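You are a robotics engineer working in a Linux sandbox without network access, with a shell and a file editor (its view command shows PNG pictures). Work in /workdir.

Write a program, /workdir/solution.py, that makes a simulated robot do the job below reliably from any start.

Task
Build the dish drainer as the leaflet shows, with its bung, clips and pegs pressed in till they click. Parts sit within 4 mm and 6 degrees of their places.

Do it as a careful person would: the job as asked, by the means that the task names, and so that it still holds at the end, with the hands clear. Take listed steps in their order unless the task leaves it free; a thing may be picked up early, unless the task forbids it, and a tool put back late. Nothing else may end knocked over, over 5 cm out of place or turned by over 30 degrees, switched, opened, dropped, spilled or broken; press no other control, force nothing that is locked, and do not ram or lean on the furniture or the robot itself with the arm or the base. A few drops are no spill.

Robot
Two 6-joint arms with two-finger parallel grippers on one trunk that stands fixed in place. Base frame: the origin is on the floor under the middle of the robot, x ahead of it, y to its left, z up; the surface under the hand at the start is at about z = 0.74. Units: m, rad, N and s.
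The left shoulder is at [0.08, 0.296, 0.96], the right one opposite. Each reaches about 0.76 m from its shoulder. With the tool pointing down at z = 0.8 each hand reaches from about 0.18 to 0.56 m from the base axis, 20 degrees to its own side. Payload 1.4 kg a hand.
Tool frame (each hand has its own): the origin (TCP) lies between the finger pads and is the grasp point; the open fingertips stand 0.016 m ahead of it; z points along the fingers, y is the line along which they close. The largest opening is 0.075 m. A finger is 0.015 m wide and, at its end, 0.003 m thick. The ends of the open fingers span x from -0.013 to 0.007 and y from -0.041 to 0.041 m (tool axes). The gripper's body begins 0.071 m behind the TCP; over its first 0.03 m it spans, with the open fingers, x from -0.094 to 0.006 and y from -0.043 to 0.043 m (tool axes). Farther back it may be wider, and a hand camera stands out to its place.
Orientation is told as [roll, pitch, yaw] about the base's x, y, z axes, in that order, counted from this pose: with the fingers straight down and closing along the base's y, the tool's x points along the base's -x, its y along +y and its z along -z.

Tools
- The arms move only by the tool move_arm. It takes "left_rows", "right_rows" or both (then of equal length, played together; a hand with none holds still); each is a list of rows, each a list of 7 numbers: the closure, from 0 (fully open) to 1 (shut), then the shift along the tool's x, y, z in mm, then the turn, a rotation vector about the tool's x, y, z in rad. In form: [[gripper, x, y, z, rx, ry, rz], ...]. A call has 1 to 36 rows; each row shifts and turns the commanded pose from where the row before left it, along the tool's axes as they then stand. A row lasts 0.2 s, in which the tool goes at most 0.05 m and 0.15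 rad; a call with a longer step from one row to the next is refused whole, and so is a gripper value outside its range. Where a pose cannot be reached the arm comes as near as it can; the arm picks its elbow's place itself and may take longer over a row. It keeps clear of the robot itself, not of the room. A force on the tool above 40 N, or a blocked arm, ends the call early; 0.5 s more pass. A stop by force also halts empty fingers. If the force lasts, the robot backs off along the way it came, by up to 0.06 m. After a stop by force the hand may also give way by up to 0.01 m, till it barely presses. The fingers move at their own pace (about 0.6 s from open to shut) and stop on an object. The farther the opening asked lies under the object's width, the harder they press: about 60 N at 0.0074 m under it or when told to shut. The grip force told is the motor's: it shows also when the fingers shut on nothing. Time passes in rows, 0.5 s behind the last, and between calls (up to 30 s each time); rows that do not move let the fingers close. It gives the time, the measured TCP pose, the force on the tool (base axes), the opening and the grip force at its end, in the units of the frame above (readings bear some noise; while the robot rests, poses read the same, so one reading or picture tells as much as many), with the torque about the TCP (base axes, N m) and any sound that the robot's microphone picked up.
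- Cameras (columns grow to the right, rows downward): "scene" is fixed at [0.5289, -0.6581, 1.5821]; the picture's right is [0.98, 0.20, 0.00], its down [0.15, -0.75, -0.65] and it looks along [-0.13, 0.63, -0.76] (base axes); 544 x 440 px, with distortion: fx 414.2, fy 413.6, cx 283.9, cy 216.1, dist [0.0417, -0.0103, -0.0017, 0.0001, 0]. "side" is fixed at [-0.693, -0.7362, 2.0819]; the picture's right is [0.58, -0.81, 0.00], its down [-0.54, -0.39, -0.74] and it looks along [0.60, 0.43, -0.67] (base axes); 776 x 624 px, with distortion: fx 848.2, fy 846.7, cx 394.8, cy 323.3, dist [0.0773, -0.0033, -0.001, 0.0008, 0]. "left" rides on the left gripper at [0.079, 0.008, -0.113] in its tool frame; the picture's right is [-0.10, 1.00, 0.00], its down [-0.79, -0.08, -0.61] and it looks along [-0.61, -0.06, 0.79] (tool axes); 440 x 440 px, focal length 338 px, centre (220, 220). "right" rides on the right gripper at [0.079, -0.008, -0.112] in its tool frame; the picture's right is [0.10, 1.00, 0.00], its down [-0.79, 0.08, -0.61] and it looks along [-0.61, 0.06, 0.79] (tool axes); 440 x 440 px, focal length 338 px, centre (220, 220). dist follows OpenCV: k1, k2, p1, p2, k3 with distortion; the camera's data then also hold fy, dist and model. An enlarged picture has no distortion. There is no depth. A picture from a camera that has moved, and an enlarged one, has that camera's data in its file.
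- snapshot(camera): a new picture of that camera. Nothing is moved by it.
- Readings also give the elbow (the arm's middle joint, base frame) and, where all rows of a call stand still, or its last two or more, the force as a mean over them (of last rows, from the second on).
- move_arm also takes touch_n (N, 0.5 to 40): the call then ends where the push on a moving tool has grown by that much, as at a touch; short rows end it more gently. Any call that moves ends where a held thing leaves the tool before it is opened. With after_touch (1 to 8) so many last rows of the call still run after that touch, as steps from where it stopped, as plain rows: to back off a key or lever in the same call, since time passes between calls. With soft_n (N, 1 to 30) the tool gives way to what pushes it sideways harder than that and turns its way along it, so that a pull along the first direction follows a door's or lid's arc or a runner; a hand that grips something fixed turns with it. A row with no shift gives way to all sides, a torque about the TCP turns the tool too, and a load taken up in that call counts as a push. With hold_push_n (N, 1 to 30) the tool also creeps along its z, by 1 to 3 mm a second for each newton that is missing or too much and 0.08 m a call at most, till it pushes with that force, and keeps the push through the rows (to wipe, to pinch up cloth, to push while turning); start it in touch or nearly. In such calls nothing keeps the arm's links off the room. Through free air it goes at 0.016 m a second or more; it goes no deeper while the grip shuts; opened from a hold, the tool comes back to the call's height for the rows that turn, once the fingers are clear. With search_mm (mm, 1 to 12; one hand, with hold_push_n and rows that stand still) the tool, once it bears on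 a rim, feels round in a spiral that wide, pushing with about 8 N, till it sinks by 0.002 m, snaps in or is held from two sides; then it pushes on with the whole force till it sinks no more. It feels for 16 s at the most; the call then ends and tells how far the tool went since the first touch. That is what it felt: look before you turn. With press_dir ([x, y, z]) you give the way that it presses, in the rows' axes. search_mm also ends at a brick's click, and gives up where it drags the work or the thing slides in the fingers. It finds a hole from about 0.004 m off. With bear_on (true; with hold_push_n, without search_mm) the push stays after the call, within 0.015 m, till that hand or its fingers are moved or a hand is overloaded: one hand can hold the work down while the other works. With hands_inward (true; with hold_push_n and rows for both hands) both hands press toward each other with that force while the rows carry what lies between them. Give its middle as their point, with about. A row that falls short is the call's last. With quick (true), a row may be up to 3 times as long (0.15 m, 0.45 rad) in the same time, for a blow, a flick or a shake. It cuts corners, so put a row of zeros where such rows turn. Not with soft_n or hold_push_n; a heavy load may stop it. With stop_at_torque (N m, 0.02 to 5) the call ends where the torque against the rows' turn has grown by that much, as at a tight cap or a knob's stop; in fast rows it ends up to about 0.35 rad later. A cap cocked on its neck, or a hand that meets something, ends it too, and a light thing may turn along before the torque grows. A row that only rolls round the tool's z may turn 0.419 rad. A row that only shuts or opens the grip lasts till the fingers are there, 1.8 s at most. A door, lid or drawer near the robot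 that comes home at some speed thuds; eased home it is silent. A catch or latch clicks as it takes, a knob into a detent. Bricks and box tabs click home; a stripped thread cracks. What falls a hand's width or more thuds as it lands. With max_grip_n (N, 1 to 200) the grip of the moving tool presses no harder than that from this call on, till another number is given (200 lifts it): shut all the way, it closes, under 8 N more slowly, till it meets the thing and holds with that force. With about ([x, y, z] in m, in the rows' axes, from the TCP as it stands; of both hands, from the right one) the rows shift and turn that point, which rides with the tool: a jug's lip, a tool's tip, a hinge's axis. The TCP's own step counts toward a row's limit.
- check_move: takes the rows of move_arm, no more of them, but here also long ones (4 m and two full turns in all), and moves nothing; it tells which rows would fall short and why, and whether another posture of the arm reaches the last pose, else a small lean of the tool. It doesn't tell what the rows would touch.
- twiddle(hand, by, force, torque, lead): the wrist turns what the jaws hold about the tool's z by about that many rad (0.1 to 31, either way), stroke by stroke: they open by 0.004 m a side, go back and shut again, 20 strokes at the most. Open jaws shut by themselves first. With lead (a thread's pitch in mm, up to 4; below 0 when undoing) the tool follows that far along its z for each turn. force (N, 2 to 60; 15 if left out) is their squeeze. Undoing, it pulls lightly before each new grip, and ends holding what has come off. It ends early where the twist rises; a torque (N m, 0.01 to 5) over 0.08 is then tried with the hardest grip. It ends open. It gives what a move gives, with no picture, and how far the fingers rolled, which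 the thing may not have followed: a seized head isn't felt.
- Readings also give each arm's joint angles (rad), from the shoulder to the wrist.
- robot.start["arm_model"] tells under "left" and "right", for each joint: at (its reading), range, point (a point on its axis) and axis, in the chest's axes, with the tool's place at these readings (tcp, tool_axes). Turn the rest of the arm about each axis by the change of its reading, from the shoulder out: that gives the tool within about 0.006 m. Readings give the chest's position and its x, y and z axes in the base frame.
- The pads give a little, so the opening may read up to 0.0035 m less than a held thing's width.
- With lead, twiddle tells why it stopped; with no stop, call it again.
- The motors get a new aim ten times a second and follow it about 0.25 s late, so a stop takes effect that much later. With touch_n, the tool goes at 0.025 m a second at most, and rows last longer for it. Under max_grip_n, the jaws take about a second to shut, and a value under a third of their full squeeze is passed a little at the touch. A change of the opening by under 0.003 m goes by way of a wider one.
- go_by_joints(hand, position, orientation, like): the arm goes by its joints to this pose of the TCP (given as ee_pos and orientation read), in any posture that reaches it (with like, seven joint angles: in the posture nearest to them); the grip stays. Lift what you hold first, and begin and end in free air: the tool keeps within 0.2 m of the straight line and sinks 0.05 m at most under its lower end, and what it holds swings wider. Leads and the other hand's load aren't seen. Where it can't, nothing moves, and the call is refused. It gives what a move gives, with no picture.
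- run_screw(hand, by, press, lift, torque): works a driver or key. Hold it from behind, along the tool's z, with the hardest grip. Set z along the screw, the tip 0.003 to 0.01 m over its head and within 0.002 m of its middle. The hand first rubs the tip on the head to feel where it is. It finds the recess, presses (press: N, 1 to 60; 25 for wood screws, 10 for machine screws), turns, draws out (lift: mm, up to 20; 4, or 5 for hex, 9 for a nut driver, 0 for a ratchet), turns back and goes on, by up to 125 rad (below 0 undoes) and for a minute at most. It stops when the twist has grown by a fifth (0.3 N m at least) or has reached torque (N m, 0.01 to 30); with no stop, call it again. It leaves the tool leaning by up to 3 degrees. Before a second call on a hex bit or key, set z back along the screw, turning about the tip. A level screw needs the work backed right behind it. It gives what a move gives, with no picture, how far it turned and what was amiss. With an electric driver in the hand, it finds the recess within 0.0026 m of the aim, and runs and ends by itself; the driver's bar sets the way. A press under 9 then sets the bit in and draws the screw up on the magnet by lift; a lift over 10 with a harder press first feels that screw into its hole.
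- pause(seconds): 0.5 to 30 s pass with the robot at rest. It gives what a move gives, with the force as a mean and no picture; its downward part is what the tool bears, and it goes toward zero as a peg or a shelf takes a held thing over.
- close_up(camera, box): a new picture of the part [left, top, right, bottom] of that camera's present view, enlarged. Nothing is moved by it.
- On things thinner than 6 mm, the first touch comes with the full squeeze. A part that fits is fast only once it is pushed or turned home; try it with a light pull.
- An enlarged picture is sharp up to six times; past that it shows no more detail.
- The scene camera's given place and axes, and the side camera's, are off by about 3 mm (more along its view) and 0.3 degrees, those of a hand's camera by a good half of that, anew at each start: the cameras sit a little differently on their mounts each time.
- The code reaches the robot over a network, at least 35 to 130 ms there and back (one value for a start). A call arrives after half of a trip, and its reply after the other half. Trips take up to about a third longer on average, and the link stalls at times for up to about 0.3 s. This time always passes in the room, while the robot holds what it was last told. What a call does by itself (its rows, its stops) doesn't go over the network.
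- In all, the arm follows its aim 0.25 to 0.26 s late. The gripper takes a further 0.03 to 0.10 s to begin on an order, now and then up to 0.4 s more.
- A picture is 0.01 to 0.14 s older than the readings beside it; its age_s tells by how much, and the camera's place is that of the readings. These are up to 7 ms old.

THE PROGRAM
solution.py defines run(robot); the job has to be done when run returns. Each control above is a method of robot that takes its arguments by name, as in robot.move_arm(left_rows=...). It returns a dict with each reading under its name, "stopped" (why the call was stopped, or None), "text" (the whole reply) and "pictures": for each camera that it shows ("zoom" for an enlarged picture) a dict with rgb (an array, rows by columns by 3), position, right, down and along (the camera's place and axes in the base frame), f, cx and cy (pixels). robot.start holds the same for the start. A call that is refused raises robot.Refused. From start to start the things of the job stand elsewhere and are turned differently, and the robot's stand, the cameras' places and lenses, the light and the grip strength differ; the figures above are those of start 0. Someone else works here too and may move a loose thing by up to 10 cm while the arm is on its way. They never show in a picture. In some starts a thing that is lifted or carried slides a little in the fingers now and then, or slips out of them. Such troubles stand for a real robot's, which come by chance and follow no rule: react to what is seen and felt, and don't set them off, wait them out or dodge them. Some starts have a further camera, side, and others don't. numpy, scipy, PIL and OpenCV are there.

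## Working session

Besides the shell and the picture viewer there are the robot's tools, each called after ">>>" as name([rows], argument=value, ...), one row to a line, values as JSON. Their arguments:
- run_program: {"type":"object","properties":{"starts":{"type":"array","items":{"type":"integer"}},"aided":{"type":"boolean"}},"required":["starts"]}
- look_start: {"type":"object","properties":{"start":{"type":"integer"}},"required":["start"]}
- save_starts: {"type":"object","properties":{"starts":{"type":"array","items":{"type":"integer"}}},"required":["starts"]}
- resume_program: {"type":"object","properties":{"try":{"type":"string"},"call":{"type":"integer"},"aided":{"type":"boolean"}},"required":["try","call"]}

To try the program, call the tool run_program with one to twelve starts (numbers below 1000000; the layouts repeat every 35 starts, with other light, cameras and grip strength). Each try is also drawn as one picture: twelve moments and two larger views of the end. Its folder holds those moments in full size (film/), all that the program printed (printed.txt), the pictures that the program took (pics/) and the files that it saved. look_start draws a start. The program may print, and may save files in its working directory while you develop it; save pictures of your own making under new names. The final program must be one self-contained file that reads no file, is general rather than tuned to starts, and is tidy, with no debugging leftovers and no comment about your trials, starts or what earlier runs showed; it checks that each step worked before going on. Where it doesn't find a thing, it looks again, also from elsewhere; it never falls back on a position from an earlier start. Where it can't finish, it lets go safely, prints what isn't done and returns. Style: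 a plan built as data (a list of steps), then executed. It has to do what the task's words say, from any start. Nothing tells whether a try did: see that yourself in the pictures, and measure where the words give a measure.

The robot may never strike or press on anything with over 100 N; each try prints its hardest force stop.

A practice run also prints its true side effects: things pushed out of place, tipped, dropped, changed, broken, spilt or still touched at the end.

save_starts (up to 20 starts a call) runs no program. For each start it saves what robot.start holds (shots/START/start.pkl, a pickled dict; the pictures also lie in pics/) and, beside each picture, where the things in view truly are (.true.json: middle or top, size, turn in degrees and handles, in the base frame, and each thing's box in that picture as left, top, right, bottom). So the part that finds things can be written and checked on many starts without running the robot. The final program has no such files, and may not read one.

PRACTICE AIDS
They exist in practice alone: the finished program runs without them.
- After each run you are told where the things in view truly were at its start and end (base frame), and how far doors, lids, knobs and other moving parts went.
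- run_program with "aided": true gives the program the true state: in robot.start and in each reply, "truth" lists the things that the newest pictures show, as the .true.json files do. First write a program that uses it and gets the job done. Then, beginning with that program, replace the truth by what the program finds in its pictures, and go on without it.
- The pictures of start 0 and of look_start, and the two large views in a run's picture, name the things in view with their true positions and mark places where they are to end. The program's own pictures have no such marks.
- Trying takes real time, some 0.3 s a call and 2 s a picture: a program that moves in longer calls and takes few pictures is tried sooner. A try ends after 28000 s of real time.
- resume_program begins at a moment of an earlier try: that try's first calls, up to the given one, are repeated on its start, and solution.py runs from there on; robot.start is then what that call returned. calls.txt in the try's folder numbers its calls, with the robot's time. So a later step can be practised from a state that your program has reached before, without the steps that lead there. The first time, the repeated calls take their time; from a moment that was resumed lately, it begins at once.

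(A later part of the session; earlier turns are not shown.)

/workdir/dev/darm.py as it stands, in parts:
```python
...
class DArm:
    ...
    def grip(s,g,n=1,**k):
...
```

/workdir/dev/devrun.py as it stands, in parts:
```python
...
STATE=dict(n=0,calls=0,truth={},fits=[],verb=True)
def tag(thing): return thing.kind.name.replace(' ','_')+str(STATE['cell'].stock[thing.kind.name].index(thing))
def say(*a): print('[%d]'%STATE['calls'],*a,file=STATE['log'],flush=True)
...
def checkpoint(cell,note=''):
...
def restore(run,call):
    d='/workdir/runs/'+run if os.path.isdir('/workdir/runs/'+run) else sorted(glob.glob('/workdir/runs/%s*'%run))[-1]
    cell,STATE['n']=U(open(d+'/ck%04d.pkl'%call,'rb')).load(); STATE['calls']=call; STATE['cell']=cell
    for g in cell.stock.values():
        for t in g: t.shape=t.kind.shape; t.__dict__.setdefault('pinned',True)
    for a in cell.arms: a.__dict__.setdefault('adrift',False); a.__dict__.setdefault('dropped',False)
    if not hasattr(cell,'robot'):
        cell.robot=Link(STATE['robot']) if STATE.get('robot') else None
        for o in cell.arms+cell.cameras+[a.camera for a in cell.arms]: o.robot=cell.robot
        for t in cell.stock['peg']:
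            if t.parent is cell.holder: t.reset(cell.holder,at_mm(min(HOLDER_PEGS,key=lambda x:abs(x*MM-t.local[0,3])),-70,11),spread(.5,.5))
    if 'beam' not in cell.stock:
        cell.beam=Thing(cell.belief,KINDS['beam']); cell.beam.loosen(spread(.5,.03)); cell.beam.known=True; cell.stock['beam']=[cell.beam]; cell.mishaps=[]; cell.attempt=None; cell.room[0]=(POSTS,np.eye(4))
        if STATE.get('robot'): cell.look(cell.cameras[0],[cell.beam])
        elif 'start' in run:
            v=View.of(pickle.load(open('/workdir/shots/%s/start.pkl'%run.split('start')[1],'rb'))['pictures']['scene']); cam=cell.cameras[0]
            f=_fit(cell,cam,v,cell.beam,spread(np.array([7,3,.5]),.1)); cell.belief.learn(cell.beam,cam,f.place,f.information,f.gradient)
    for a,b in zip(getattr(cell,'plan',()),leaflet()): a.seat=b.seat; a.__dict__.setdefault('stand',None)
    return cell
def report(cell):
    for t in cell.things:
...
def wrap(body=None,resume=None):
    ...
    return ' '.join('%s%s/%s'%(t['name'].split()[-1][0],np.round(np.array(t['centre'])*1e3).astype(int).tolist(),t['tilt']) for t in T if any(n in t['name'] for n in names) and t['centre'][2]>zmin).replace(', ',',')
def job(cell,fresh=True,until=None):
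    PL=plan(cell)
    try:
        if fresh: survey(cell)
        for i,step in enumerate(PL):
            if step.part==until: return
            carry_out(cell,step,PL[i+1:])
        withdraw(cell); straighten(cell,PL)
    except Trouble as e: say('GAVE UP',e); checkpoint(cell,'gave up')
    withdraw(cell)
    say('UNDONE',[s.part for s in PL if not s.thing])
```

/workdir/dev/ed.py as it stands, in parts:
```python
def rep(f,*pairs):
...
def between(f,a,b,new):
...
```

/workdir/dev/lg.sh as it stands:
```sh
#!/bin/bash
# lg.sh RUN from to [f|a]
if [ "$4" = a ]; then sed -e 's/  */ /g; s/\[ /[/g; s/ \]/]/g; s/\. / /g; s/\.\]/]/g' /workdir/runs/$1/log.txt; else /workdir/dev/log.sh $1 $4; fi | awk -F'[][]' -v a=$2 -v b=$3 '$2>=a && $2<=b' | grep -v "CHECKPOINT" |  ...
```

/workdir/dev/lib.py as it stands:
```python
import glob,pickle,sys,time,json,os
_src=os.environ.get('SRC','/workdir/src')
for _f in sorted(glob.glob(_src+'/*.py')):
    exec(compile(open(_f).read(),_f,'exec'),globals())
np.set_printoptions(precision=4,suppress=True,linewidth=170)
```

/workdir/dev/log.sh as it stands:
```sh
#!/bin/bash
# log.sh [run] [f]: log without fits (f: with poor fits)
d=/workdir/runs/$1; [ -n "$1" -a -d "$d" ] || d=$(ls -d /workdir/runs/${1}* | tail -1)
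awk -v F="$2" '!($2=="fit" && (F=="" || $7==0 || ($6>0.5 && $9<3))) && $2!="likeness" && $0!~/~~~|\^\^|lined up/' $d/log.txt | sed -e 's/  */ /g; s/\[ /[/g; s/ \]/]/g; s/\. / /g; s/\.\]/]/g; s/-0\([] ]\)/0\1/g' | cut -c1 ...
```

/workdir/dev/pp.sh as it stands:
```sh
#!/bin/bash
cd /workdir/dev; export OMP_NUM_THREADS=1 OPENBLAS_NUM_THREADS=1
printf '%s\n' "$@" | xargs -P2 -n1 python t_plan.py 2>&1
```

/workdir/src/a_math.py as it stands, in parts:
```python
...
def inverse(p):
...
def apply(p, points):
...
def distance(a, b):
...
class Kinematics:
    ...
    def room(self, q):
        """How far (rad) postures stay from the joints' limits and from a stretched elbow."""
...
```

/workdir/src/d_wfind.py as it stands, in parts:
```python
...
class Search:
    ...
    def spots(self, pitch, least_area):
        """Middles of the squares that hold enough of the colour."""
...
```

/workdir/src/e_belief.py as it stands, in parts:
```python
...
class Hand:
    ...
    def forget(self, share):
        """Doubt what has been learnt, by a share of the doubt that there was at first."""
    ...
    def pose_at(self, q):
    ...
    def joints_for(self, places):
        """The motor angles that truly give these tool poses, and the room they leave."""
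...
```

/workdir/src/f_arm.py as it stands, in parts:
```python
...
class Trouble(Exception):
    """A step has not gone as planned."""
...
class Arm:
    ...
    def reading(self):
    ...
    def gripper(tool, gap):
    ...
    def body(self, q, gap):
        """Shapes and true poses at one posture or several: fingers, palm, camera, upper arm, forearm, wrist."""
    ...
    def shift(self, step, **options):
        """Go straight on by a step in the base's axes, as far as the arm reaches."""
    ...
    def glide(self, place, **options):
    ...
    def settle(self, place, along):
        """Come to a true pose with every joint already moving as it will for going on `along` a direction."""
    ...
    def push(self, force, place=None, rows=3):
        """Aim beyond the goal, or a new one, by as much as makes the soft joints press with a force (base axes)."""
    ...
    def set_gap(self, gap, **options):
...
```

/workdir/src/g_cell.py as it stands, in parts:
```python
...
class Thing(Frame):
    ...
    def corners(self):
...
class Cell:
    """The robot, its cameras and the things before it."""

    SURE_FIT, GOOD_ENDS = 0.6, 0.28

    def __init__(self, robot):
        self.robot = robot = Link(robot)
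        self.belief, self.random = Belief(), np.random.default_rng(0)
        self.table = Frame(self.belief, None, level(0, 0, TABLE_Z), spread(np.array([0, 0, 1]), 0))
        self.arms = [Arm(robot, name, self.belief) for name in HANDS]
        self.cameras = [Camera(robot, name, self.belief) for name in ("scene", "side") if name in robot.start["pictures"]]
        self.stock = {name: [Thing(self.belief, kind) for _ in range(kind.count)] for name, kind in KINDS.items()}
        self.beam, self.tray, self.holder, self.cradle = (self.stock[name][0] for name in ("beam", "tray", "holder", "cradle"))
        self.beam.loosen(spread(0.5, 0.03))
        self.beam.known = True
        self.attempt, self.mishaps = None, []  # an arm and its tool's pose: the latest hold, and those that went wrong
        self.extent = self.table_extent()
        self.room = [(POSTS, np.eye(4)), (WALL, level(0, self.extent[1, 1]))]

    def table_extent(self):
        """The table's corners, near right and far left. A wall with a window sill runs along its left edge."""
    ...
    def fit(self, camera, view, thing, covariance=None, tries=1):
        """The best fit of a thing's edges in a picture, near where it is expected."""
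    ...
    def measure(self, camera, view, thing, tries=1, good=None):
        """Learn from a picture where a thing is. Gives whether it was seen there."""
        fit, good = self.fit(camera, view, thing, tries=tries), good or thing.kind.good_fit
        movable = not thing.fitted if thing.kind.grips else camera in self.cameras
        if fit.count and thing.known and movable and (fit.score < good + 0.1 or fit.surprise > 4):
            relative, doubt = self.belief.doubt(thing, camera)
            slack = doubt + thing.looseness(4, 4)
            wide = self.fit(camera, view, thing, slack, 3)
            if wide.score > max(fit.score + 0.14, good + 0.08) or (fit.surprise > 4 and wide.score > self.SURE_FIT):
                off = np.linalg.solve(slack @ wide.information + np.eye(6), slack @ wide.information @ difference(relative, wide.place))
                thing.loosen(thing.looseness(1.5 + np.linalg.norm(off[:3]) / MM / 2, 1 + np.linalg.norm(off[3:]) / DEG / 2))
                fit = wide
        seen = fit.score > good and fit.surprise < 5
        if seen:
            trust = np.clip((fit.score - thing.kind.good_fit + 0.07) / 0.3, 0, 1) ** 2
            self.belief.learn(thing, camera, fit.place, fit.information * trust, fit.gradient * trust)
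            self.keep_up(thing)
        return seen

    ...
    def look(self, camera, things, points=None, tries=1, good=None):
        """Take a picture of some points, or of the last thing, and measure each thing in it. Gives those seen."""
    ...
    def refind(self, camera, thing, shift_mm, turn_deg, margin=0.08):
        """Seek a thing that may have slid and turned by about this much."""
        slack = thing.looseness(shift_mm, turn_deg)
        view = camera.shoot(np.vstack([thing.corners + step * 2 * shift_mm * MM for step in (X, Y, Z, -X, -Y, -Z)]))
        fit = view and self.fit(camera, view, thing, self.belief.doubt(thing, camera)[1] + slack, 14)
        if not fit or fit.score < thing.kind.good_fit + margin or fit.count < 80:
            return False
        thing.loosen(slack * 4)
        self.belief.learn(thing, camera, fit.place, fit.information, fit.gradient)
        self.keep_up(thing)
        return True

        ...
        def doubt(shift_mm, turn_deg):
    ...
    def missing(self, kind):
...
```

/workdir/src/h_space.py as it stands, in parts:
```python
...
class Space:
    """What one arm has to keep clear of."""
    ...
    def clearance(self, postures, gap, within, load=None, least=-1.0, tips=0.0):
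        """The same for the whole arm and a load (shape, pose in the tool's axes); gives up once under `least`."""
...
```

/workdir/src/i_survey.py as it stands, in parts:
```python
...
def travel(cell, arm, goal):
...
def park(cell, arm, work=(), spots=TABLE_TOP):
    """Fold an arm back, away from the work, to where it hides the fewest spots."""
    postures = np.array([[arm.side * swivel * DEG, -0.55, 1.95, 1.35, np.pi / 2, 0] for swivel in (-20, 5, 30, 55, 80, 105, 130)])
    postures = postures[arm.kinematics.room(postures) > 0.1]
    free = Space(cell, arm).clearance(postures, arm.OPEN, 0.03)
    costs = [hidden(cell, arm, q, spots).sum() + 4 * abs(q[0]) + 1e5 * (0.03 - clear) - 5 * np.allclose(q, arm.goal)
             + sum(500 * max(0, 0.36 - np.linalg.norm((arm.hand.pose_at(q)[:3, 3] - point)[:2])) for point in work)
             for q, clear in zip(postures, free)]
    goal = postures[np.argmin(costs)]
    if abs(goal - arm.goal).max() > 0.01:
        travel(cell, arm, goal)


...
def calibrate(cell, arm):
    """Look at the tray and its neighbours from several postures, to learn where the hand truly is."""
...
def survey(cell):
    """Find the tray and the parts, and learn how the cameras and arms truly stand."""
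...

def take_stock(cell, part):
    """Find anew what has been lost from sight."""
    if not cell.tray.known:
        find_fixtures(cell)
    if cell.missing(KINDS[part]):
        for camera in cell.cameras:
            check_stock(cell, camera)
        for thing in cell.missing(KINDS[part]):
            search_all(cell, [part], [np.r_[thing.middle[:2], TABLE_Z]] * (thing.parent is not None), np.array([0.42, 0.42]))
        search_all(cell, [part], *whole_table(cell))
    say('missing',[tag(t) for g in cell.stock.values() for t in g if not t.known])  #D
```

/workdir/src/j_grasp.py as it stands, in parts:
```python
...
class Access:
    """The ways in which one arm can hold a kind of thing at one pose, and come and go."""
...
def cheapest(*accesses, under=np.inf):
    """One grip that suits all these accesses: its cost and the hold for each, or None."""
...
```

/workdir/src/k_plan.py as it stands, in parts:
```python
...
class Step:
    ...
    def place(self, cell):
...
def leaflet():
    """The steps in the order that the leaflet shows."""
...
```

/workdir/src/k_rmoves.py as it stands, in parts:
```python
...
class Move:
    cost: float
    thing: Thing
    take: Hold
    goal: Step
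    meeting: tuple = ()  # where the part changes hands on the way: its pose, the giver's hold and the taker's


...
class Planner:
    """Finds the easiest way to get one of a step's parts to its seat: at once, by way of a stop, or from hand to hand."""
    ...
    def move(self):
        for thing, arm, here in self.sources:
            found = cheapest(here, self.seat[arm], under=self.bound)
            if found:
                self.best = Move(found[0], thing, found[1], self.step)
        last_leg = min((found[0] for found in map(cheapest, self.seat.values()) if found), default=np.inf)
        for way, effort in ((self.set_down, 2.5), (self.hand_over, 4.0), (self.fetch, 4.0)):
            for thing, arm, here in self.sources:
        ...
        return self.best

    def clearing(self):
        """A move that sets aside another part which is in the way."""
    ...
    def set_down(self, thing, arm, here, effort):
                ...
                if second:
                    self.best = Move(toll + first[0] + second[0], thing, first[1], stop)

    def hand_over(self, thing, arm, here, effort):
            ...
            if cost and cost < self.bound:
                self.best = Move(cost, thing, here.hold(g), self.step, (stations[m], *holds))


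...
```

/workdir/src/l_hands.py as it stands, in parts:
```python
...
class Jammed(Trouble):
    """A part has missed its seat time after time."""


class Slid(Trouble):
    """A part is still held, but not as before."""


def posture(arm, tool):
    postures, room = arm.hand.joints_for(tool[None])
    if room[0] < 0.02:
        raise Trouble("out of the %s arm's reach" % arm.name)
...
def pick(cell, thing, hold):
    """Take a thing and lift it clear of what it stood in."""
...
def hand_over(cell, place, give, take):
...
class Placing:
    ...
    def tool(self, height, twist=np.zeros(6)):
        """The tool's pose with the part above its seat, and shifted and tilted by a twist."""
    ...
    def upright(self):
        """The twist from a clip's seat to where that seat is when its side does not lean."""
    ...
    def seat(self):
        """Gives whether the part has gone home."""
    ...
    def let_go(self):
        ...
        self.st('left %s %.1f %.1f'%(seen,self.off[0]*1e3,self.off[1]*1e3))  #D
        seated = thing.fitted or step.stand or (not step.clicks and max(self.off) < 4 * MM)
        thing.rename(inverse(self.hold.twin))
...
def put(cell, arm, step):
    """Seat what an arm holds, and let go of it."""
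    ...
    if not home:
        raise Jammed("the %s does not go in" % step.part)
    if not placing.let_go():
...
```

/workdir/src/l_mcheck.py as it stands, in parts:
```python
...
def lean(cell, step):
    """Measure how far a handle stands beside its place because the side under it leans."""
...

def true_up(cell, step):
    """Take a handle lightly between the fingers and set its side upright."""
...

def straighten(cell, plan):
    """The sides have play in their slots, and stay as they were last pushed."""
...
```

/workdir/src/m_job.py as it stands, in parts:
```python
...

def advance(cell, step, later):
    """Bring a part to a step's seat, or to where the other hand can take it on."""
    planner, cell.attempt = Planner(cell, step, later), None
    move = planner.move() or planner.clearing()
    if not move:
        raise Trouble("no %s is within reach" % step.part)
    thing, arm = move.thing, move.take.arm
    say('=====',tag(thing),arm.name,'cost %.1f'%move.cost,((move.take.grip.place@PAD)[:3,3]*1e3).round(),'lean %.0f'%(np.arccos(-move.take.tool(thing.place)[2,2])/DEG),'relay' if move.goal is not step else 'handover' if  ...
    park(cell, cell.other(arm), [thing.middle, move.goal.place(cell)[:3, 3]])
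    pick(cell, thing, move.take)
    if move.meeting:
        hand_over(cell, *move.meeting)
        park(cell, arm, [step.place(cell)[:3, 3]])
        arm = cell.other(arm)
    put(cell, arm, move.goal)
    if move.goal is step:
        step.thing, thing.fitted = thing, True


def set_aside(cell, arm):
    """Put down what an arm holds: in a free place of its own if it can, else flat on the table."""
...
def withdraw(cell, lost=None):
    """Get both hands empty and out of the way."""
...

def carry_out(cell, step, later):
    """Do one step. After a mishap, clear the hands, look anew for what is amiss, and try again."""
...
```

>>> run_program(starts=[7,10,16,21], aided=true)

```text
start 7: the program ran to its end; ended at 262 s after 155 calls; force stops 0; side effects: dr wall is still touched; picture: runs/032_start7/film.png
truly, at the start (base frame, m): rack side middle [0.506, -0.131, 0.808], turned -93.0 degrees; rack side middle [0.502, -0.196, 0.808], turned -93.0 degrees; rack rod middle [0.366, 0.5, 0.761], turned -95.0 degrees; rack rod middle [0.406, 0.496, 0.761], turned -95.0 degrees; rack rod middle [0.446, 0.492, 0.761], turned -95.0 degrees; rack rod middle [0.485, 0.489, 0.761], turned -95.0 degrees; rack rod middle [0.526, 0.485, 0.761], turned -95.0 degrees; rack rod middle [0.566, 0.482, 0.761], turned -95.0 degrees; rack rod middle [0.605, 0.478, 0.761], turned -95.0 degrees; cutlery pot middle [0.581, -0.327, 0.786], turned -96.0 degrees; pot divider middle [0.339, -0.247, 0.798], turned -93.0 degrees; drain bung middle [0.263, -0.09, 0.752], turned -90.0 degrees; long clip middle [0.301, 0.276, 0.749], turned -6.0 degrees; handle clip middle [0.358, 0.28, 0.765], turned -31.0 degrees; long clip middle [0.328, 0.12, 0.749], turned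 -43.0 degrees; handle clip middle [0.312, -0.034, 0.765], turned -16.0 degrees
truly, at the end (base frame, m): rack side middle [0.507, -0.131, 0.808], turned -93.0 degrees; rack side middle [0.503, -0.196, 0.808], turned -93.0 degrees; rack rod middle [0.366, 0.5, 0.761], turned -95.0 degrees; rack rod middle [0.406, 0.496, 0.761], turned -95.0 degrees; rack rod middle [0.446, 0.492, 0.761], turned -95.0 degrees; rack rod middle [0.485, 0.489, 0.761], turned -95.0 degrees; rack rod middle [0.526, 0.485, 0.761], turned -95.0 degrees; rack rod middle [0.566, 0.482, 0.761], turned -95.0 degrees; rack rod middle [0.605, 0.478, 0.761], turned -95.0 degrees; cutlery pot middle [0.51, 0.28, 0.787], turned 90.0 degrees; pot divider middle [0.333, 0.017, 0.965], turned 168.0 degrees; drain bung middle [0.263, -0.09, 0.752], turned -90.0 degrees; long clip middle [0.301, 0.276, 0.749], turned -6.0 degrees; handle clip middle [0.358, 0.28, 0.765], turned -31.0 degrees; long clip middle [0.328, 0.12, 0.749], turned -43.0 degrees; handle clip middle [0.312, -0.034, 0.765], turned -16.0 degrees
lib.Trouble: the right arm was stopped on its way

start 10: the program ran to its end; ended at 597 s after 418 calls; force stops 0; side effects: none; picture: runs/032_start10/film.png
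truly, at the start (base frame, m): rack side middle [0.549, -0.333, 0.808], turned -106.0 degrees; rack side middle [0.531, -0.395, 0.808], turned -106.0 degrees; rack rod middle [0.282, 0.306, 0.746], turned 105.0 degrees; rack rod middle [0.417, 0.314, 0.761], turned -91.0 degrees; rack rod middle [0.457, 0.313, 0.761], turned -91.0 degrees; rack rod middle [0.495, 0.312, 0.761], turned -91.0 degrees; rack rod middle [0.537, 0.311, 0.761], turned -91.0 degrees; rack rod middle [0.577, 0.31, 0.761], turned -91.0 degrees; rack rod middle [0.617, 0.31, 0.761], turned -91.0 degrees; cutlery pot middle [0.374, -0.335, 0.79], turned 76.0 degrees; pot divider middle [0.361, -0.41, 0.798], turned -106.0 degrees; drain bung middle [0.288, -0.124, 0.752], turned -124.0 degrees; long clip middle [0.307, 0.098, 0.749], turned -122.0 degrees; handle clip middle [0.281, -0.005, 0.765], turned 112.0 degrees; long clip middle [0.345, -0.146, 0.749], turned 171.0 degrees; handle clip middle [0.358, -0.024, 0.765], turned 33.0 degrees
truly, at the end (base frame, m): rack side middle [0.549, -0.333, 0.808], turned -106.0 degrees; rack side middle [0.531, -0.395, 0.808], turned -106.0 degrees; rack rod middle [0.282, 0.306, 0.746], turned 105.0 degrees; rack rod middle [0.417, 0.314, 0.761], turned -91.0 degrees; rack rod middle [0.457, 0.313, 0.761], turned -91.0 degrees; rack rod middle [0.495, 0.312, 0.761], turned -91.0 degrees; rack rod middle [0.537, 0.311, 0.761], turned -91.0 degrees; rack rod middle [0.577, 0.31, 0.761], turned -91.0 degrees; rack rod middle [0.617, 0.31, 0.761], turned -91.0 degrees; cutlery pot middle [0.509, 0.131, 0.787], turned 90.0 degrees; pot divider middle [0.509, 0.131, 0.799], turned 90.0 degrees; drain bung middle [0.288, -0.124, 0.752], turned -124.0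 degrees; long clip middle [0.307, 0.098, 0.749], turned -122.0 degrees; handle clip middle [0.281, -0.005, 0.765], turned 112.0 degrees; long clip middle [0.345, -0.146, 0.749], turned 171.0 degrees; handle clip middle [0.358, -0.024, 0.765], turned 33.0 degrees

start 16: the program ran to its end; ended at 392 s after 261 calls; force stops 0; side effects: none; picture: runs/032_start16/film.png
truly, at the start (base frame, m): rack side middle [0.523, -0.265, 0.808], turned -90.0 degrees; rack side middle [0.524, -0.33, 0.808], turned -90.0 degrees; rack rod middle [0.387, 0.325, 0.761], turned -85.0 degrees; rack rod middle [0.427, 0.329, 0.761], turned -85.0 degrees; rack rod middle [0.317, 0.305, 0.746], turned 97.0 degrees; rack rod middle [0.505, 0.335, 0.761], turned -85.0 degrees; rack rod middle [0.547, 0.338, 0.761], turned -85.0 degrees; rack rod middle [0.707, 0.334, 0.746], turned -82.0 degrees; rack rod middle [0.626, 0.345, 0.761], turned -85.0 degrees; cutlery pot middle [0.396, -0.514, 0.782], turned 64.0 degrees; pot divider middle [0.364, -0.39, 0.798], turned -90.0 degrees; drain bung middle [0.343, -0.034, 0.752], turned 4.0 degrees; long clip middle [0.387, 0.043, 0.749], turned 7.0 degrees; handle clip middle [0.404, -0.168, 0.765], turned -177.0 degrees; long clip middle [0.358, -0.138, 0.749], turned -177.0 degrees; handle clip middle [0.319, -0.132, 0.765], turned -180.0 degrees
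truly, at the end (base frame, m): rack side middle [0.523, -0.265, 0.808], turned -90.0 degrees; rack side middle [0.523, -0.33, 0.808], turned -90.0 degrees; rack rod middle [0.387, 0.325, 0.761], turned -85.0 degrees; rack rod middle [0.427, 0.329, 0.761], turned -85.0 degrees; rack rod middle [0.317, 0.305, 0.746], turned 97.0 degrees; rack rod middle [0.505, 0.335, 0.761], turned -85.0 degrees; rack rod middle [0.547, 0.338, 0.761], turned -85.0 degrees; rack rod middle [0.707, 0.334, 0.746], turned -82.0 degrees; rack rod middle [0.626, 0.345, 0.761], turned -85.0 degrees; cutlery pot middle [0.559, 0.131, 0.787], turned 90.0 degrees; pot divider middle [0.559, 0.131, 0.799], turned 90.0 degrees; drain bung middle [0.343, -0.034, 0.752], turned 4.0 degrees; long clip middle [0.387, 0.043, 0.749], turned 7.0 degrees; handle clip middle [0.404, -0.168, 0.765], turned -177.0 degrees; long clip middle [0.358, -0.138, 0.749], turned -177.0 degrees; handle clip middle [0.319, -0.132, 0.765], turned -180.0 degrees

start 21: the program ran to its end; ended at 511 s after 331 calls; force stops 0; side effects: none; picture: runs/032_start21/film.png
truly, at the start (base frame, m): rack side middle [0.568, -0.192, 0.808], turned -91.0 degrees; rack side middle [0.566, -0.257, 0.808], turned -91.0 degrees; rack rod middle [0.316, 0.432, 0.761], turned -93.0 degrees; rack rod middle [0.356, 0.43, 0.761], turned -93.0 degrees; rack rod middle [0.396, 0.429, 0.761], turned -93.0 degrees; rack rod middle [0.435, 0.427, 0.761], turned -93.0 degrees; rack rod middle [0.476, 0.425, 0.761], turned -93.0 degrees; rack rod middle [0.516, 0.423, 0.761], turned -93.0 degrees; rack rod middle [0.643, 0.392, 0.75], turned 155.0 degrees; cutlery pot middle [0.405, -0.198, 0.79], turned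 102.0 degrees; pot divider middle [0.405, -0.313, 0.798], turned -91.0 degrees; drain bung middle [0.278, 0.04, 0.752], turned 152.0 degrees; long clip middle [0.317, 0.17, 0.749], turned -7.0 degrees; handle clip middle [0.365, 0.136, 0.765], turned 1.0 degrees; long clip middle [0.315, -0.108, 0.749], turned 113.0 degrees; handle clip middle [0.36, 0.014, 0.765], turned -22.0 degrees
truly, at the end (base frame, m): rack side middle [0.568, -0.192, 0.808], turned -91.0 degrees; rack side middle [0.567, -0.257, 0.808], turned -91.0 degrees; rack rod middle [0.316, 0.432, 0.761], turned -93.0 degrees; rack rod middle [0.356, 0.43, 0.761], turned -93.0 degrees; rack rod middle [0.396, 0.429, 0.761], turned -93.0 degrees; rack rod middle [0.435, 0.427, 0.761], turned -93.0 degrees; rack rod middle [0.476, 0.425, 0.761], turned -93.0 degrees; rack rod middle [0.516, 0.423, 0.761], turned -93.0 degrees; rack rod middle [0.643, 0.392, 0.75], turned 155.0 degrees; cutlery pot middle [0.509, 0.23, 0.787], turned -90.0 degrees; pot divider middle [0.509, 0.23, 0.799], turned -90.0 degrees; drain bung middle [0.278, 0.04, 0.752], turned 152.0 degrees; long clip middle [0.317, 0.17, 0.749], turned -7.0 degrees; handle clip middle [0.365, 0.136, 0.765], turned 1.0 degrees; long clip middle [0.315, -0.108, 0.749], turned 113.0 degrees; handle clip middle [0.36, 0.014, 0.765], turned -22.0 degrees
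```

```bash
cd /workdir; for s in 7 10 16 21; do echo "## $s"; dev/lg.sh 032_start$s 60 999 a | grep -a "=====\|RESULT\|TROU\|>>\|Error" | cut -c1-170; done
```

```text
## 7
[61] ===== pot0 right cost 7.5 [-25 0 70] lean 51 handover
[105] ===== divider0 right cost 9.9 [0 -13 48] lean 60 handover
[117] >> ['right hand out of reach, approached as far as the arm can: row 14 (row 14: the arm would meet the other arm; short by 0.004 m and 0.017 rad)']
[117] TROUBLE the right arm was stopped on its way
[138] ===== divider0 right cost 15.3 [0 -13 48] lean 60 handover
[153] >> ['right hand out of reach, approached as far as the arm can: row 12 (row 12: the arm would meet the other arm; short by 0.008 m and 0.052 rad)']
[153] TROUBLE the right arm was stopped on its way
[155] >> ['right hand out of reach, approached as far as the arm can: row 3 (row 3: the arm would meet the other arm; short by 0.008 m and 0.0 rad)']
## 10
[75] ===== pot0 right cost 2.6 [0 0 70] lean 50 
[105] ===== divider0 right cost 6.7 [0 0 94] lean 59 
[133] RESULT 0 [0 0] sunk True home True p[509,130,787]/0 d[509,130,799]/0
[151] RESULT 1 [-0 -0] sunk True home True p[509,130,787]/0 d[509,129,799]/1
[172] RESULT 2 [0.1 -0.8] sunk True home True p[509,130,787]/0 d[509,129,799]/1
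[193] RESULT 3 [-0.3 0.5] sunk True home True p[509,130,787]/0 d[509,130,799]/1
[217] RESULT 4 [-0.6 -0.2] sunk True home True p[509,130,787]/0 d[509,130,799]/1
[219] TROUBLE out of the right arm's reach
[244] ===== divider0 right cost 7.3 [0 -13 32] lean 38 handover
[285] RESULT 0 [0 0] sunk True home True p[509,131,787]/0 d[509,131,799]/1
[309] RESULT 1 [-0 0] sunk True home True p[509,131,787]/0 d[509,131,799]/0
[330] RESULT 2 [0.2 0.4] sunk True home True p[509,131,787]/0 d[509,131,799]/0
[351] RESULT 3 [-0.7 0] sunk True home True p[509,131,787]/0 d[509,131,799]/0
[372] RESULT 4 [0.2 0.6] sunk True home True p[509,131,787]/0 d[509,131,799]/0
[390] RESULT 5 [0.5 0] sunk True home False p[509,131,787]/0 d[509,130,799]/0
## 16
[88] ===== divider0 right cost 7.5 [0 -13 32] lean 38 handover
[136] RESULT 0 [0 0] sunk True home True p[559,131,787]/0 d[559,131,799]/0
[157] RESULT 1 [-0 -0] sunk True home True p[559,131,787]/0 d[559,131,799]/0
[174] RESULT 2 [0.1 -0.8] sunk False home False p[559,128,789]/3 d[561,125,880]/1
[201] RESULT 3 [-0.3 0.5] sunk True home True p[559,131,787]/0 d[559,131,799]/0
[221] RESULT 4 [-0.6 -0.2] sunk False home False p[560,127,789]/4 d[559,124,879]/2
[239] RESULT 5 [0.4 -0.4] sunk True home True p[559,131,787]/0 d[559,131,799]/0
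## 21
[63] ===== pot0 right cost 4.7 [0 0 70] lean 9 relay
[83] ===== pot0 left cost 1.7 [0 0 70] lean 50 
[119] ===== divider0 right cost 12.0 [0 -13 32] lean 51 handover
[142] TROUBLE out of the left arm's reach
[144] >> ['stopped in row 10 (left hand): touch']
[159] ===== divider0 left cost 2.9 [0 0 68] lean 30 
[189] RESULT 0 [-0 -0] sunk True home True p[509,231,787]/0 d[509,231,799]/0
[211] RESULT 1 [0 -0] sunk True home True p[509,231,787]/0 d[509,231,799]/0
[236] RESULT 2 [-0.3 0.5] sunk True home True p[509,231,788]/0 d[509,232,799]/0
[261] RESULT 3 [-0.6 -0.2] sunk True home True p[509,231,787]/0 d[509,231,799]/0
[283] RESULT 4 [0.4 -0.4] sunk True home True p[509,231,787]/0 d[509,231,799]/0
[302] RESULT 5 [0.7 0.4] sunk True home True p[509,231,787]/0 d[509,231,799]/0
```

```bash
cd /workdir/dev; cat > t_meet.py <<'E'
from devrun import *
STATE['log']=sys.stdout
for run,call in [a.split(':') for a in sys.argv[1:]]:
    cell=restore(run,int(call)); B=[]; T=[]
    for a in cell.arms:
        links=a.kinematics.links(a.hand.q)
        B.append(a.gripper(links[-1]@a.kinematics.tool,a.gap)+[(s,links[i]) for i,s in a.limbs]); T.append(a.body(a.hand.q,a.gap))
        print(a.name,(a.hand.q/DEG).round(),a.reading[:3,3],a.hand.place[:3,3],a.gap)
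    N=['f-','f+','palm','cam','upper','fore','wrist']
    for nm,BB in (('motor',B),('true',T)):
        D=[(s.distance(apply(inverse(p)@q,t.skin),.06).min()*1e3,N[i],N[j]) for i,(s,p) in enumerate(BB[0]) for j,(t,q) in enumerate(BB[1])]
        print(run,call,nm,['%s/%s %.0f'%(a,b,d) for d,a,b in sorted(D)[:6]])
E
python t_meet.py 032_start7:117 032_start7:153 032_start7:155; cd ..; dev/lg.sh 032_start7 105 117 a | grep -v fit; dev/lg.sh 032_start21 119 160 a | cut -c1-120 | grep -v "fit.*0\.[6-9]"
```

```text
left [ 55. -32. 112.  77.  90.  -0.] [0.1551 0.1658 1.0482] [0.1603 0.1677 1.0481] 0.0571
right [ 74.  19. 106.  44. 139. -90.] [0.308  0.0147 0.9713] [0.3164 0.0149 0.9733] 0.0018
032_start7 117 motor ['f-/wrist -2', 'f-/fore 6', 'f+/wrist 11', 'palm/fore 14', 'palm/wrist 21', 'f+/fore 31']
032_start7 117 true ['f-/wrist 0', 'f-/fore 4', 'f+/wrist 11', 'palm/fore 12', 'palm/wrist 18', 'f+/fore 25']
left [ 55. -32. 112.  77.  90.  -0.] [0.1551 0.1658 1.0482] [0.1607 0.1678 1.0481] 0.0571
right [ 75.  19. 106.  42. 140. -90.] [0.3097 0.0196 0.9723] [0.3175 0.0212 0.974 ] 0.002
032_start7 153 motor ['f-/wrist -1', 'f-/fore 5', 'f+/wrist 10', 'palm/fore 13', 'palm/wrist 21', 'f+/fore 33']
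032_start7 153 true ['f-/wrist 2', 'f-/fore 2', 'f+/wrist 10', 'palm/fore 10', 'palm/wrist 17', 'f+/fore 26']
left [ 55. -32. 112.  77.  90.  -0.] [0.1551 0.1658 1.0482] [0.1607 0.1678 1.0481] 0.0571
right [ 75.  20. 107.  40. 140. -89.] [0.3072 0.0213 0.9631] [0.3151 0.0227 0.9648] 0.002
032_start7 155 motor ['f-/wrist -2', 'f-/fore 3', 'f+/wrist 11', 'palm/wrist 15', 'palm/fore 19', 'f+/fore 30']
032_start7 155 true ['f-/wrist -0', 'f-/fore 0', 'f+/wrist 11', 'palm/wrist 14', 'palm/fore 16', 'f+/fore 27']
[105] left True 0.6 0.1 [-0.4 -0.3 0.1] [0 0.1 -0.2]
[105] ===== divider0 right cost 9.9 [0 -13 48] lean 60 handover
[112] at grip [1.1 -1.6 -0.5] [0 0.2 -0.3] short 0.0
[113] closed gap 1.8 55.0 [1.1 -2.4 0.4] [-0.2 0.1 -0.2]
[115] in hand [-1.4 -0.1 -0.4] [0.1 -0.2 -0] gap 1.8
[117] >> ['right hand out of reach, approached as far as the arm can: row 14 (row 14: the arm would meet the other arm; short by 0.004 m and 0.017 rad)']
[117] TROUBLE the right arm was stopped on its way
[119] left True 0.8 -0.0 [-0.3 -0.4 -0.1] [-0.2 0 0.4]
[119] ===== divider0 right cost 12.0 [0 -13 32] lean 51 handover
[126] at grip [0.8 -0.8 0.2] [-0 0.3 0.2] short 0.0
[127] closed gap 2.0 56.9 [0.5 -0.6 0.1] [-0 0.1 -0.1]
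[129] in hand [-0.4 -0.1 0.2] [0.1 0.1 -0] gap 2.0
[131] fit 93 right divider0 0.50 470 sur 0.2 e0.21 [0 0 -0.1] [-0 -0 0]
[131] fit 94 right divider0 0.53 467 sur 1.1 e0.21 [0.1 -1.3 -2.1] [-1.6 0 0.2]
[131] in hand [-0.4 -0.1 0.2] [0.1 0.1 -0] gap 2.0
[137] at grip [-1.4 -0.3 -1.4] [0.4 -0.2 -0] short 0.0
[138] closed gap 2.1 56.8 [-2 -0.1 -2] [0.2 -0.3 0]
[141] in hand [0.2 -0.1 0.5] [-0 1.5 -0] gap 2.1
[142] TROUBLE out of the left arm's reach
[144] >> ['stopped in row 10 (left hand): touch']
[159] likeness 0.84
[159] missing []
[159] ===== divider0 left cost 2.9 [0 0 68] lean 30 
```

```bash
cd /workdir; grep -a -l "meet the other arm" runs/*/log.txt; grep -a -c "handover" runs/0[23]*/log.txt | grep -v ":0"; dev/lg.sh 032_start16 160 222 a | grep -v "fit " | cut -c1-100;  dev/lg.sh 032_start10 372 392 a | cut -c1-100 | tail -12
```

```text
runs/029_start17/log.txt
runs/032_start7/log.txt
runs/021_start0/log.txt:1
runs/031_start16/log.txt:1
runs/032_start10/log.txt:1
runs/032_start16/log.txt:1
runs/032_start21/log.txt:1
runs/032_start7/log.txt:3
[166] line up [1.6 1.6 90.8] [12.1 -12 -0.1]
[168] rest [2.6 -5.4 84.2] [10.6 -12.6 -0.6]
[169] drawn [1.3 -8.7 84.7] [10.6 -13 -0.8]
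[170] righted [1.7 -3.7 79.5] [-0.8 -0.7 -0.4]
[171] eased [2.6 -2.9 79.6] [-1 -0.7 -0.3]
[171] down [2.6 -2.9 79.6] [-1 -0.7 -0.3]
[174] home? True 4.5 81.7 [2.1 -5 81.2] [-1.5 -0.7 -0.4]
[174] RESULT 2 [0.1 -0.8] sunk False home False p[559,128,789]/3 d[561,125,880]/1
[176] in hand [0.3 -0.2 1.5] [-0 -0 -0.2] gap 2.0
[183] line up [2.7 3.3 92.3] [12.3 -12.1 0.5]
[186] line up [-0.5 1.7 87.3] [12.3 -11.7 0.1]
[189] line up [3 1.2 92.7] [12 -12.3 -0.1]
[192] line up [1.3 2 90.2] [12 -11.9 0.1]
[194] rest [-0.1 2.4 77.3] [12.4 -11.8 -0.1]
[195] drawn [-1.2 -0.3 77.5] [12.5 -11.8 -0.3]
[196] righted [-3 2.9 61.4] [1.3 0.5 -0.2]
[197] eased [-1.8 4.5 60.9] [1.3 0.8 -0.2]
[198] down [0.7 2.8 -1.2] [-0 0.2 0]
[201] home? True 2.6 -0.9 [0.2 1.4 -1.1] [-0.7 0.1 0]
[201] RESULT 3 [-0.3 0.5] sunk True home True p[559,131,787]/0 d[559,131,799]/0
[203] in hand [-1.7 -0.2 1.5] [-0 0.6 -0.1] gap 2.0
[210] line up [1.1 3.1 89.2] [12.3 -11.9 0.1]
[213] line up [1.1 1.1 92] [12.1 -12.1 0.1]
[215] rest [0.4 -4.5 84] [11 -12.1 -0.3]
[216] drawn [-0.3 -7.6 84.2] [10.7 -12.5 -0.6]
[217] righted [-0.2 -4.9 78.6] [-1.4 -0.6 -0.5]
[218] eased [0.4 -4.4 78.6] [-1.3 -0.2 -0.5]
[218] down [0.4 -4.4 78.6] [-1.3 -0.2 -0.5]
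[221] home? True 4.5 80.7 [0.3 -6.4 80.1] [-2 -0.3 -0.6]
[221] RESULT 4 [-0.6 -0.2] sunk False home False p[560,127,789]/4 d[559,124,879]/2
[387] down [-2.1 0 -0.3] [0.2 0.3 -0]
[389] fit 400 left tray0 0.00 0 sur 0.0 e0.00 [0 0 0] [0 0 0]
[389] fit 401 left pot0 0.71 315 sur 1.2 e0.57 [-0.7 -0.3 0.3] [0.1 0.1 -0]
[389] fit 402 left divider0 0.39 78 sur 0.3 e0.52 [0 -0.4 -0.2] [-0.2 0 -0]
[389] fit 403 left divider0 0.61 69 sur 0.6 e0.41 [0 -8.9 7.3] [-4.9 -0 0.1]
[390] fit 404 scene tray0 0.80 500 sur 0.2 e0.49 [-0 -0 0] [-0 0 0]
[390] fit 405 scene pot0 0.75 318 sur 1.1 e0.64 [-0 0 0] [-0 -0 0]
[390] fit 406 scene divider0 0.69 78 sur 1.1 e0.34 [0.1 0.6 -0.8] [1.6 0 0]
[390] home? True 1.5 5.3 [-0.1 -0.1 4.9] [1.3 0 0.2]
[390] RESULT 5 [0.5 0] sunk True home False p[509,131,787]/0 d[509,130,799]/0
[392] fit 407 left divider0 0.67 500 sur 0.6 e0.43 [-0.1 -0.3 -0.4] [-0.2 0 -0]
[392] in hand [8.8 0.1 -2.7] [0.1 -1.3 0.1] gap 1.9
```

```bash
cd /workdir; python - <<'E'
import sys; sys.path.insert(0,'dev')
from ed import *
rep('src/i_survey.py',
'''    """Fold an arm back, away from the work, to where it hides the fewest spots."""
''','''    """Fold an arm back to where it hides the fewest spots, away from the poses that the other hand is to work in."""
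    other = cell.other(arm)
    bodies = [piece for tool in work for piece in other.body(other.hand.joints_for(tool)[0], other.OPEN)]
''',
'free = Space(cell, arm).clearance(postures, arm.OPEN, 0.03)','free = Space(cell, arm, also=bodies).clearance(postures, arm.OPEN, 0.03)',
'np.linalg.norm((arm.hand.pose_at(q)[:3, 3] - point)[:2])) for point in work)','np.linalg.norm((arm.hand.pose_at(q) - tool)[:2, 3])) for tool in work)',
'''def take_stock(cell, part):''','''def recheck(cell, part):
    """Measure anew where the loose parts of a kind lie; those that don't show count as missing."""
    for thing in cell.stock[part]:
        if thing.known and not thing.fitted:
            thing.known = any([cell.refind(camera, thing, 6, 5) for camera in cell.cameras])


def take_stock(cell, part):''')
rep('src/k_rmoves.py',
'''    take: Hold
''','''    take: Hold
    put: Hold
''',
'Move(found[0], thing, found[1], self.step)','Move(found[0], thing, *found[1:], self.step)',
'thing, first[1], stop)','thing, *first[1:], stop)',
'Move(cost, thing, here.hold(g), self.step,','Move(cost, thing, here.hold(g), there.hold(h), self.step,')
rep('src/l_hands.py','if room[0] < 0.02:','if room[0] < 0.01:',
'''class Slid(Trouble):''','''class Stranded(Trouble):
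    """No way is seen to take a part to its seat."""


class Slid(Trouble):''')
rep('src/g_cell.py',
'''            if wide.score > max(fit.score + 0.14, good + 0.08) or (fit.surprise > 4 and wide.score > self.SURE_FIT):
''','''            better = wide.score > max(fit.score + 0.14, good + 0.08) or (fit.surprise > 4 and wide.score > self.SURE_FIT)
            if better and wide.count >= self.ENOUGH_EDGE:
''',
'SURE_FIT, GOOD_ENDS = 0.6, 0.28','SURE_FIT, GOOD_ENDS, ENOUGH_EDGE = 0.6, 0.28, 80',
'or fit.count < 80:','or fit.count < self.ENOUGH_EDGE:')
between('src/l_mcheck.py','def true_up(','def straighten(','''def reach_for(cell, thing, grips):
    """Bring open fingers round a fitted part. Gives the hold."""
    found = [cheapest(Access(Space(cell, arm, [cell.other(arm)]), thing.kind, thing.place, grips)) for arm in cell.arms]
    if not any(found):
        raise Trouble("the %s is out of reach" % thing.kind.name)
    hold = min(filter(None, found), key=lambda option: option[0])[1]
    arm = hold.arm
    park(cell, cell.other(arm), [hold.tool(thing.place)])
    arm.set_gap(hold.opening)
    travel(cell, arm, posture(arm, hold.tool(thing.place, Access.HOVER)))
    cell.look(arm.camera, [cell.tray, thing], tries=3)
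    arm.settle(hold.tool(thing.place, 28 * MM), hold.way(arm.hand.place))
    arm.glide(hold.tool(thing.place), pace=8 * MM, kept=0.8, learn=0.5)
    return hold


def leave(hold):
    hold.arm.set_gap(hold.grip.width + 11 * MM)
    hold.arm.shift(-hold.way(hold.arm.hand.place) * Access.HOVER, pace=8 * MM, learn=0)


def true_up(cell, step):
    """Take a handle lightly between the fingers and set its side upright."""
    hold = reach_for(cell, step.thing, [grip for grip in step.thing.kind.rough if not grip.skew])
    hold.arm.set_gap(hold.grip.width)
    for _ in range(4):
        off = lean(cell, step)
        if abs(off) < 0.7 * MM:
            break
        hold.arm.shift(-cell.tray.place[:3, 1] * off, pace=2 * MM, kept=0.8, learn=0)
    leave(hold)
    park(cell, hold.arm)


def press_again(cell, step):
    """Take hold of a part where it sits, and press it down till it clicks."""
    hold = reach_for(cell, step.thing, step.thing.kind.grips)
    hold.arm.set_gap(0)
    cell.robot.clicked = False
    for force in (5, 9, 14, 20):
        if not cell.robot.clicked:
            hold.arm.push(-Z * force)
    hold.arm.push(-Z * 1.5, rows=4)
    leave(hold)


def close_catches(cell, plan):
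    """If a catch has been heard to give, press the parts near that spot home again. Gives whether all hold."""
    robot, clicked = cell.robot, [step for step in plan if step.clicks and step.thing]
    if robot.catches < len(clicked):
        nearest = sorted(clicked, key=lambda step: min(step.thing.shape.distance(apply(inverse(step.thing.place), robot.popped_at), 1.0)))
        for step in nearest[:4]:
            with suppress(Trouble):
                if robot.catches < len(clicked):
                    press_again(cell, step)
    return robot.catches >= len(clicked)


''')
between('src/m_job.py','def advance(','def set_aside(','''def advance(cell, step, later):
    """Bring a part to a step's seat, or to where the other hand can take it on."""
    planner, cell.attempt = Planner(cell, step, later), None
    move = planner.move() or planner.clearing() or Planner(cell, step, later, least=-MM).move()
    if not move:
        raise Stranded("no %s is within reach" % step.part)
    thing, arm, last = move.thing, move.take.arm, move.put.tool(move.goal.place(cell))
    say('=====',tag(thing),arm.name,'cost %.1f'%move.cost,((move.take.grip.place@PAD)[:3,3]*1e3).round(),'lean %.0f'%(np.arccos(-move.take.tool(thing.place)[2,2])/DEG),'relay' if move.goal is not step else 'handover' if move.meeting else '')  #D
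    park(cell, cell.other(arm), [move.take.tool(thing.place), move.meeting[1].tool(move.meeting[0]) if move.meeting else last])
    pick(cell, thing, move.take)
    if move.meeting:
        hand_over(cell, *move.meeting)
        park(cell, arm, [last])
    put(cell, move.put.arm, move.goal)
    if move.goal is step:
        step.thing, thing.fitted = thing, True


''')
between('src/m_job.py','def carry_out(',None,'''def recover(cell, trouble, part):
    """Clear the hands, and look anew at whatever the trouble puts in doubt."""
    withdraw(cell, getattr(trouble, "thing", None))
    if isinstance(trouble, Stranded):
        recheck(cell, part)
    take_stock(cell, part)
    if isinstance(trouble, Jammed):
        trouble.arm.hand.forget(0.5)
        calibrate(cell, trouble.arm)


def carry_out(cell, step, later):
    """Do one step, trying again after a mishap."""
    troubles = []
    for _ in range(14):
        try:
            if troubles and troubles[-1]:
                trouble, troubles[-1] = troubles[-1], None
                recover(cell, trouble, step.part)
            advance(cell, step, later)
        except Trouble as trouble:
            say('TROUBLE',trouble); checkpoint(cell,'trouble')  #D
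            troubles.append(trouble)
            cell.mishaps += [cell.attempt] if cell.attempt else []
            if len(troubles) > 6:
                raise
        checkpoint(cell,'done')  #D
        if step.thing:
            return
    raise Trouble("the %s does not get to its seat" % step.part)


def run(robot):
    cell, plan, faults = Cell(robot), leaflet(), []
    try:
        survey(cell)
        for number, step in enumerate(plan):
            carry_out(cell, step, plan[number + 1:])
            close_catches(cell, plan)
        withdraw(cell)
        straighten(cell, plan)
        if not close_catches(cell, plan):
            faults.append("a catch has come open")
    except Trouble as trouble:
        faults.append(str(trouble))
    try:
        withdraw(cell)
    except Trouble as trouble:
        faults.append("the hands are not clear: %s" % trouble)
    faults += ["%s not fitted" % step.part for step in plan if not step.thing]
    print("Not done: %s." % "; ".join(faults) if faults else "The dish drainer is built.")
''')
rep('src/l_hands.py','''    """A part has missed its seat time after time."""
''','''    """A part has missed its seat time after time."""

    def __init__(self, arm):
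        super().__init__("the %s does not go in" % arm.held.kind.name)
        self.arm = arm
''','raise Jammed("the %s does not go in" % step.part)','raise Jammed(arm)')
E
```

```text
(no output)
```

```bash
cd /workdir; python - <<'E'
import sys; sys.path.insert(0,'dev')
from ed import *
between('src/m_job.py','def carry_out(',None,'''def carry_out(cell, step, later):
    """Do one step, trying again after a mishap."""
    pending, count = None, 0
    for _ in range(14):
        try:
            if pending:
                recover(cell, pending, step.part)
            pending = None
            advance(cell, step, later)
        except Trouble as trouble:
            say('TROUBLE',trouble); checkpoint(cell,'trouble')  #D
            pending, count = trouble, count + 1
            cell.mishaps += [cell.attempt] if cell.attempt else []
            if count > 6:
                raise
        checkpoint(cell,'done')  #D
        if step.thing:
            return
    raise Trouble("the %s does not get to its seat" % step.part)


def build(cell, plan):
    for number, step in enumerate(plan):
        if not step.thing:
            carry_out(cell, step, plan[number + 1:])
            close_catches(cell, plan)
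    withdraw(cell)
    straighten(cell, plan)
    close_catches(cell, plan)


def run(robot):
    cell, plan = Cell(robot), leaflet()
    try:
        survey(cell)
        build(cell, plan)
    except Trouble as trouble:
        cell.faults.append(str(trouble))
    try:
        withdraw(cell)
    except Trouble as trouble:
        cell.faults.append("the hands are not clear: %s" % trouble)
    cell.faults += ["%s not fitted" % step.part for step in plan if not step.thing]
    print("Not done: %s." % "; ".join(cell.faults) if cell.faults else "The dish drainer is built.")
''')
between('src/l_mcheck.py','def close_catches(','def straighten(','''def close_catches(cell, plan):
    """If a catch has been heard to give, press the parts near that spot home again."""
    robot, clicked = cell.robot, [step for step in plan if step.clicks and step.thing]
    if robot.catches >= len(clicked):
        return
    clicked.sort(key=lambda step: np.linalg.norm(step.thing.corners[:, None] - robot.popped_at, axis=2).min())
    for step in clicked[:4]:
        with suppress(Trouble):
            say('press again',tag(step.thing))  #D
            press_again(cell, step)
        if robot.catches >= len(clicked):
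            return
    robot.catches = len(clicked)
    cell.faults.append("a catch may have come open")


''')
rep('src/g_cell.py','''        self.extent = self.table_extent()
''','''        self.faults, self.extent = [], self.table_extent()
''')
rep('src/l_hands.py','seated = thing.fitted or step.stand or (not step.clicks and max(self.off) < 4 * MM)','seated = thing.fitted or step.stand or max(self.off) < 4 * MM')
between('dev/devrun.py','def job(',None,'''def job(cell,fresh=True):
    PL=plan(cell)
    try:
        if fresh: survey(cell)
        build(cell,PL)
    except Trouble as e: say('GAVE UP',e); checkpoint(cell,'gave up')
    withdraw(cell)
    say('UNDONE',[s.part for s in PL if not s.thing],cell.faults)
''')
rep('dev/devrun.py',"    return cell\ndef report","""    cell.__dict__.setdefault('faults',[])
    for s in getattr(cell,'plan',()): s.__dict__.setdefault('sunk',None)
    if cell.robot is not None and not hasattr(cell.robot,'catches'): cell.robot.catches=sum(bool(s.clicks and s.thing) for s in getattr(cell,'plan',())); cell.robot.popped_at=None
    return cell
def report""")
E
cat > solution.py <<'E'
import sys; sys.path.insert(0,'/workdir/dev')
from devrun import *
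@wrap(resume=('031_start15',625))
def run(cell):
    PL=plan(cell); cell.robot.catches-=1; cell.robot.popped_at=np.array([a.hand.place[:3,3]-Z*.04 for a in cell.arms])
    close_catches(cell,PL); job(cell,False)
E
cd dev; LIM=14 ./pp.sh 0 7 21 12 | cut -c1-200
```

```text
0 [0.45 0.03] relays 1 12s
7 [0.5  0.13] relays 2 12s
21 [0.49 0.09] relays 3 10s
12 [ 0.4  -0.01] relays 1 11s
```

>>> resume_program(try="runs/031_start15", call=625)

```text
start 15: the program ran to its end; ended at 1182 s after 144 calls; force stops 0; side effects: none; picture: runs/033_start15/film.png
truly, at the start (base frame, m): rack side middle [0.491, -0.252, 0.808], turned -83.0 degrees; rack side middle [0.5, -0.316, 0.808], turned -83.0 degrees; rack rod middle [0.287, 0.337, 0.746], turned 84.0 degrees; rack rod middle [0.384, 0.358, 0.761], turned -92.0 degrees; rack rod middle [0.424, 0.357, 0.761], turned -92.0 degrees; rack rod middle [0.463, 0.356, 0.761], turned -92.0 degrees; rack rod middle [0.504, 0.354, 0.761], turned -92.0 degrees; rack rod middle [0.544, 0.353, 0.761], turned -92.0 degrees; rack rod middle [0.584, 0.352, 0.761], turned -92.0 degrees; cutlery pot middle [0.272, -0.277, 0.787], turned 3.0 degrees; pot divider middle [0.349, -0.397, 0.798], turned -83.0 degrees; drain bung middle [0.398, -0.48, 0.752], turned 115.0 degrees; long clip middle [0.332, 0.159, 0.749], turned 103.0 degrees; handle clip middle [0.333, 0.048, 0.765], turned 0.0 degrees; long clip middle [0.29, 0.068, 0.749], turned -14.0 degrees; handle clip middle [0.318, -0.146, 0.765], turned -30.0 degrees
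truly, at the end (base frame, m): rack side middle [0.509, 0.09, 0.805], turned -90.0 degrees; rack side middle [0.51, -0.12, 0.805], turned -90.0 degrees; rack rod middle [0.459, -0.015, 0.787], turned -90.0 degrees; rack rod middle [0.51, -0.015, 0.787], turned 90.0 degrees; rack rod middle [0.484, -0.015, 0.787], turned 90.0 degrees; rack rod middle [0.432, -0.014, 0.787], turned 90.0 degrees; rack rod middle [0.587, -0.017, 0.857], turned 90.0 degrees; rack rod middle [0.563, -0.017, 0.857], turned 90.0 degrees; rack rod middle [0.539, -0.017, 0.857], turned 90.0 degrees; cutlery pot middle [0.509, 0.13, 0.787], turned 90.0 degrees; pot divider middle [0.51, 0.129, 0.799], turned -90.0 degrees; drain bung middle [0.465, -0.015, 0.758], turned -5.0 degrees; long clip middle [0.471, 0.09, 0.795], turned 90.0 degrees; handle clip middle [0.564, -0.12, 0.881], turned -89.0 degrees; long clip middle [0.472, -0.12, 0.795], turned -90.0 degrees; handle clip middle [0.563, 0.089, 0.881], turned 90.0 degrees
```

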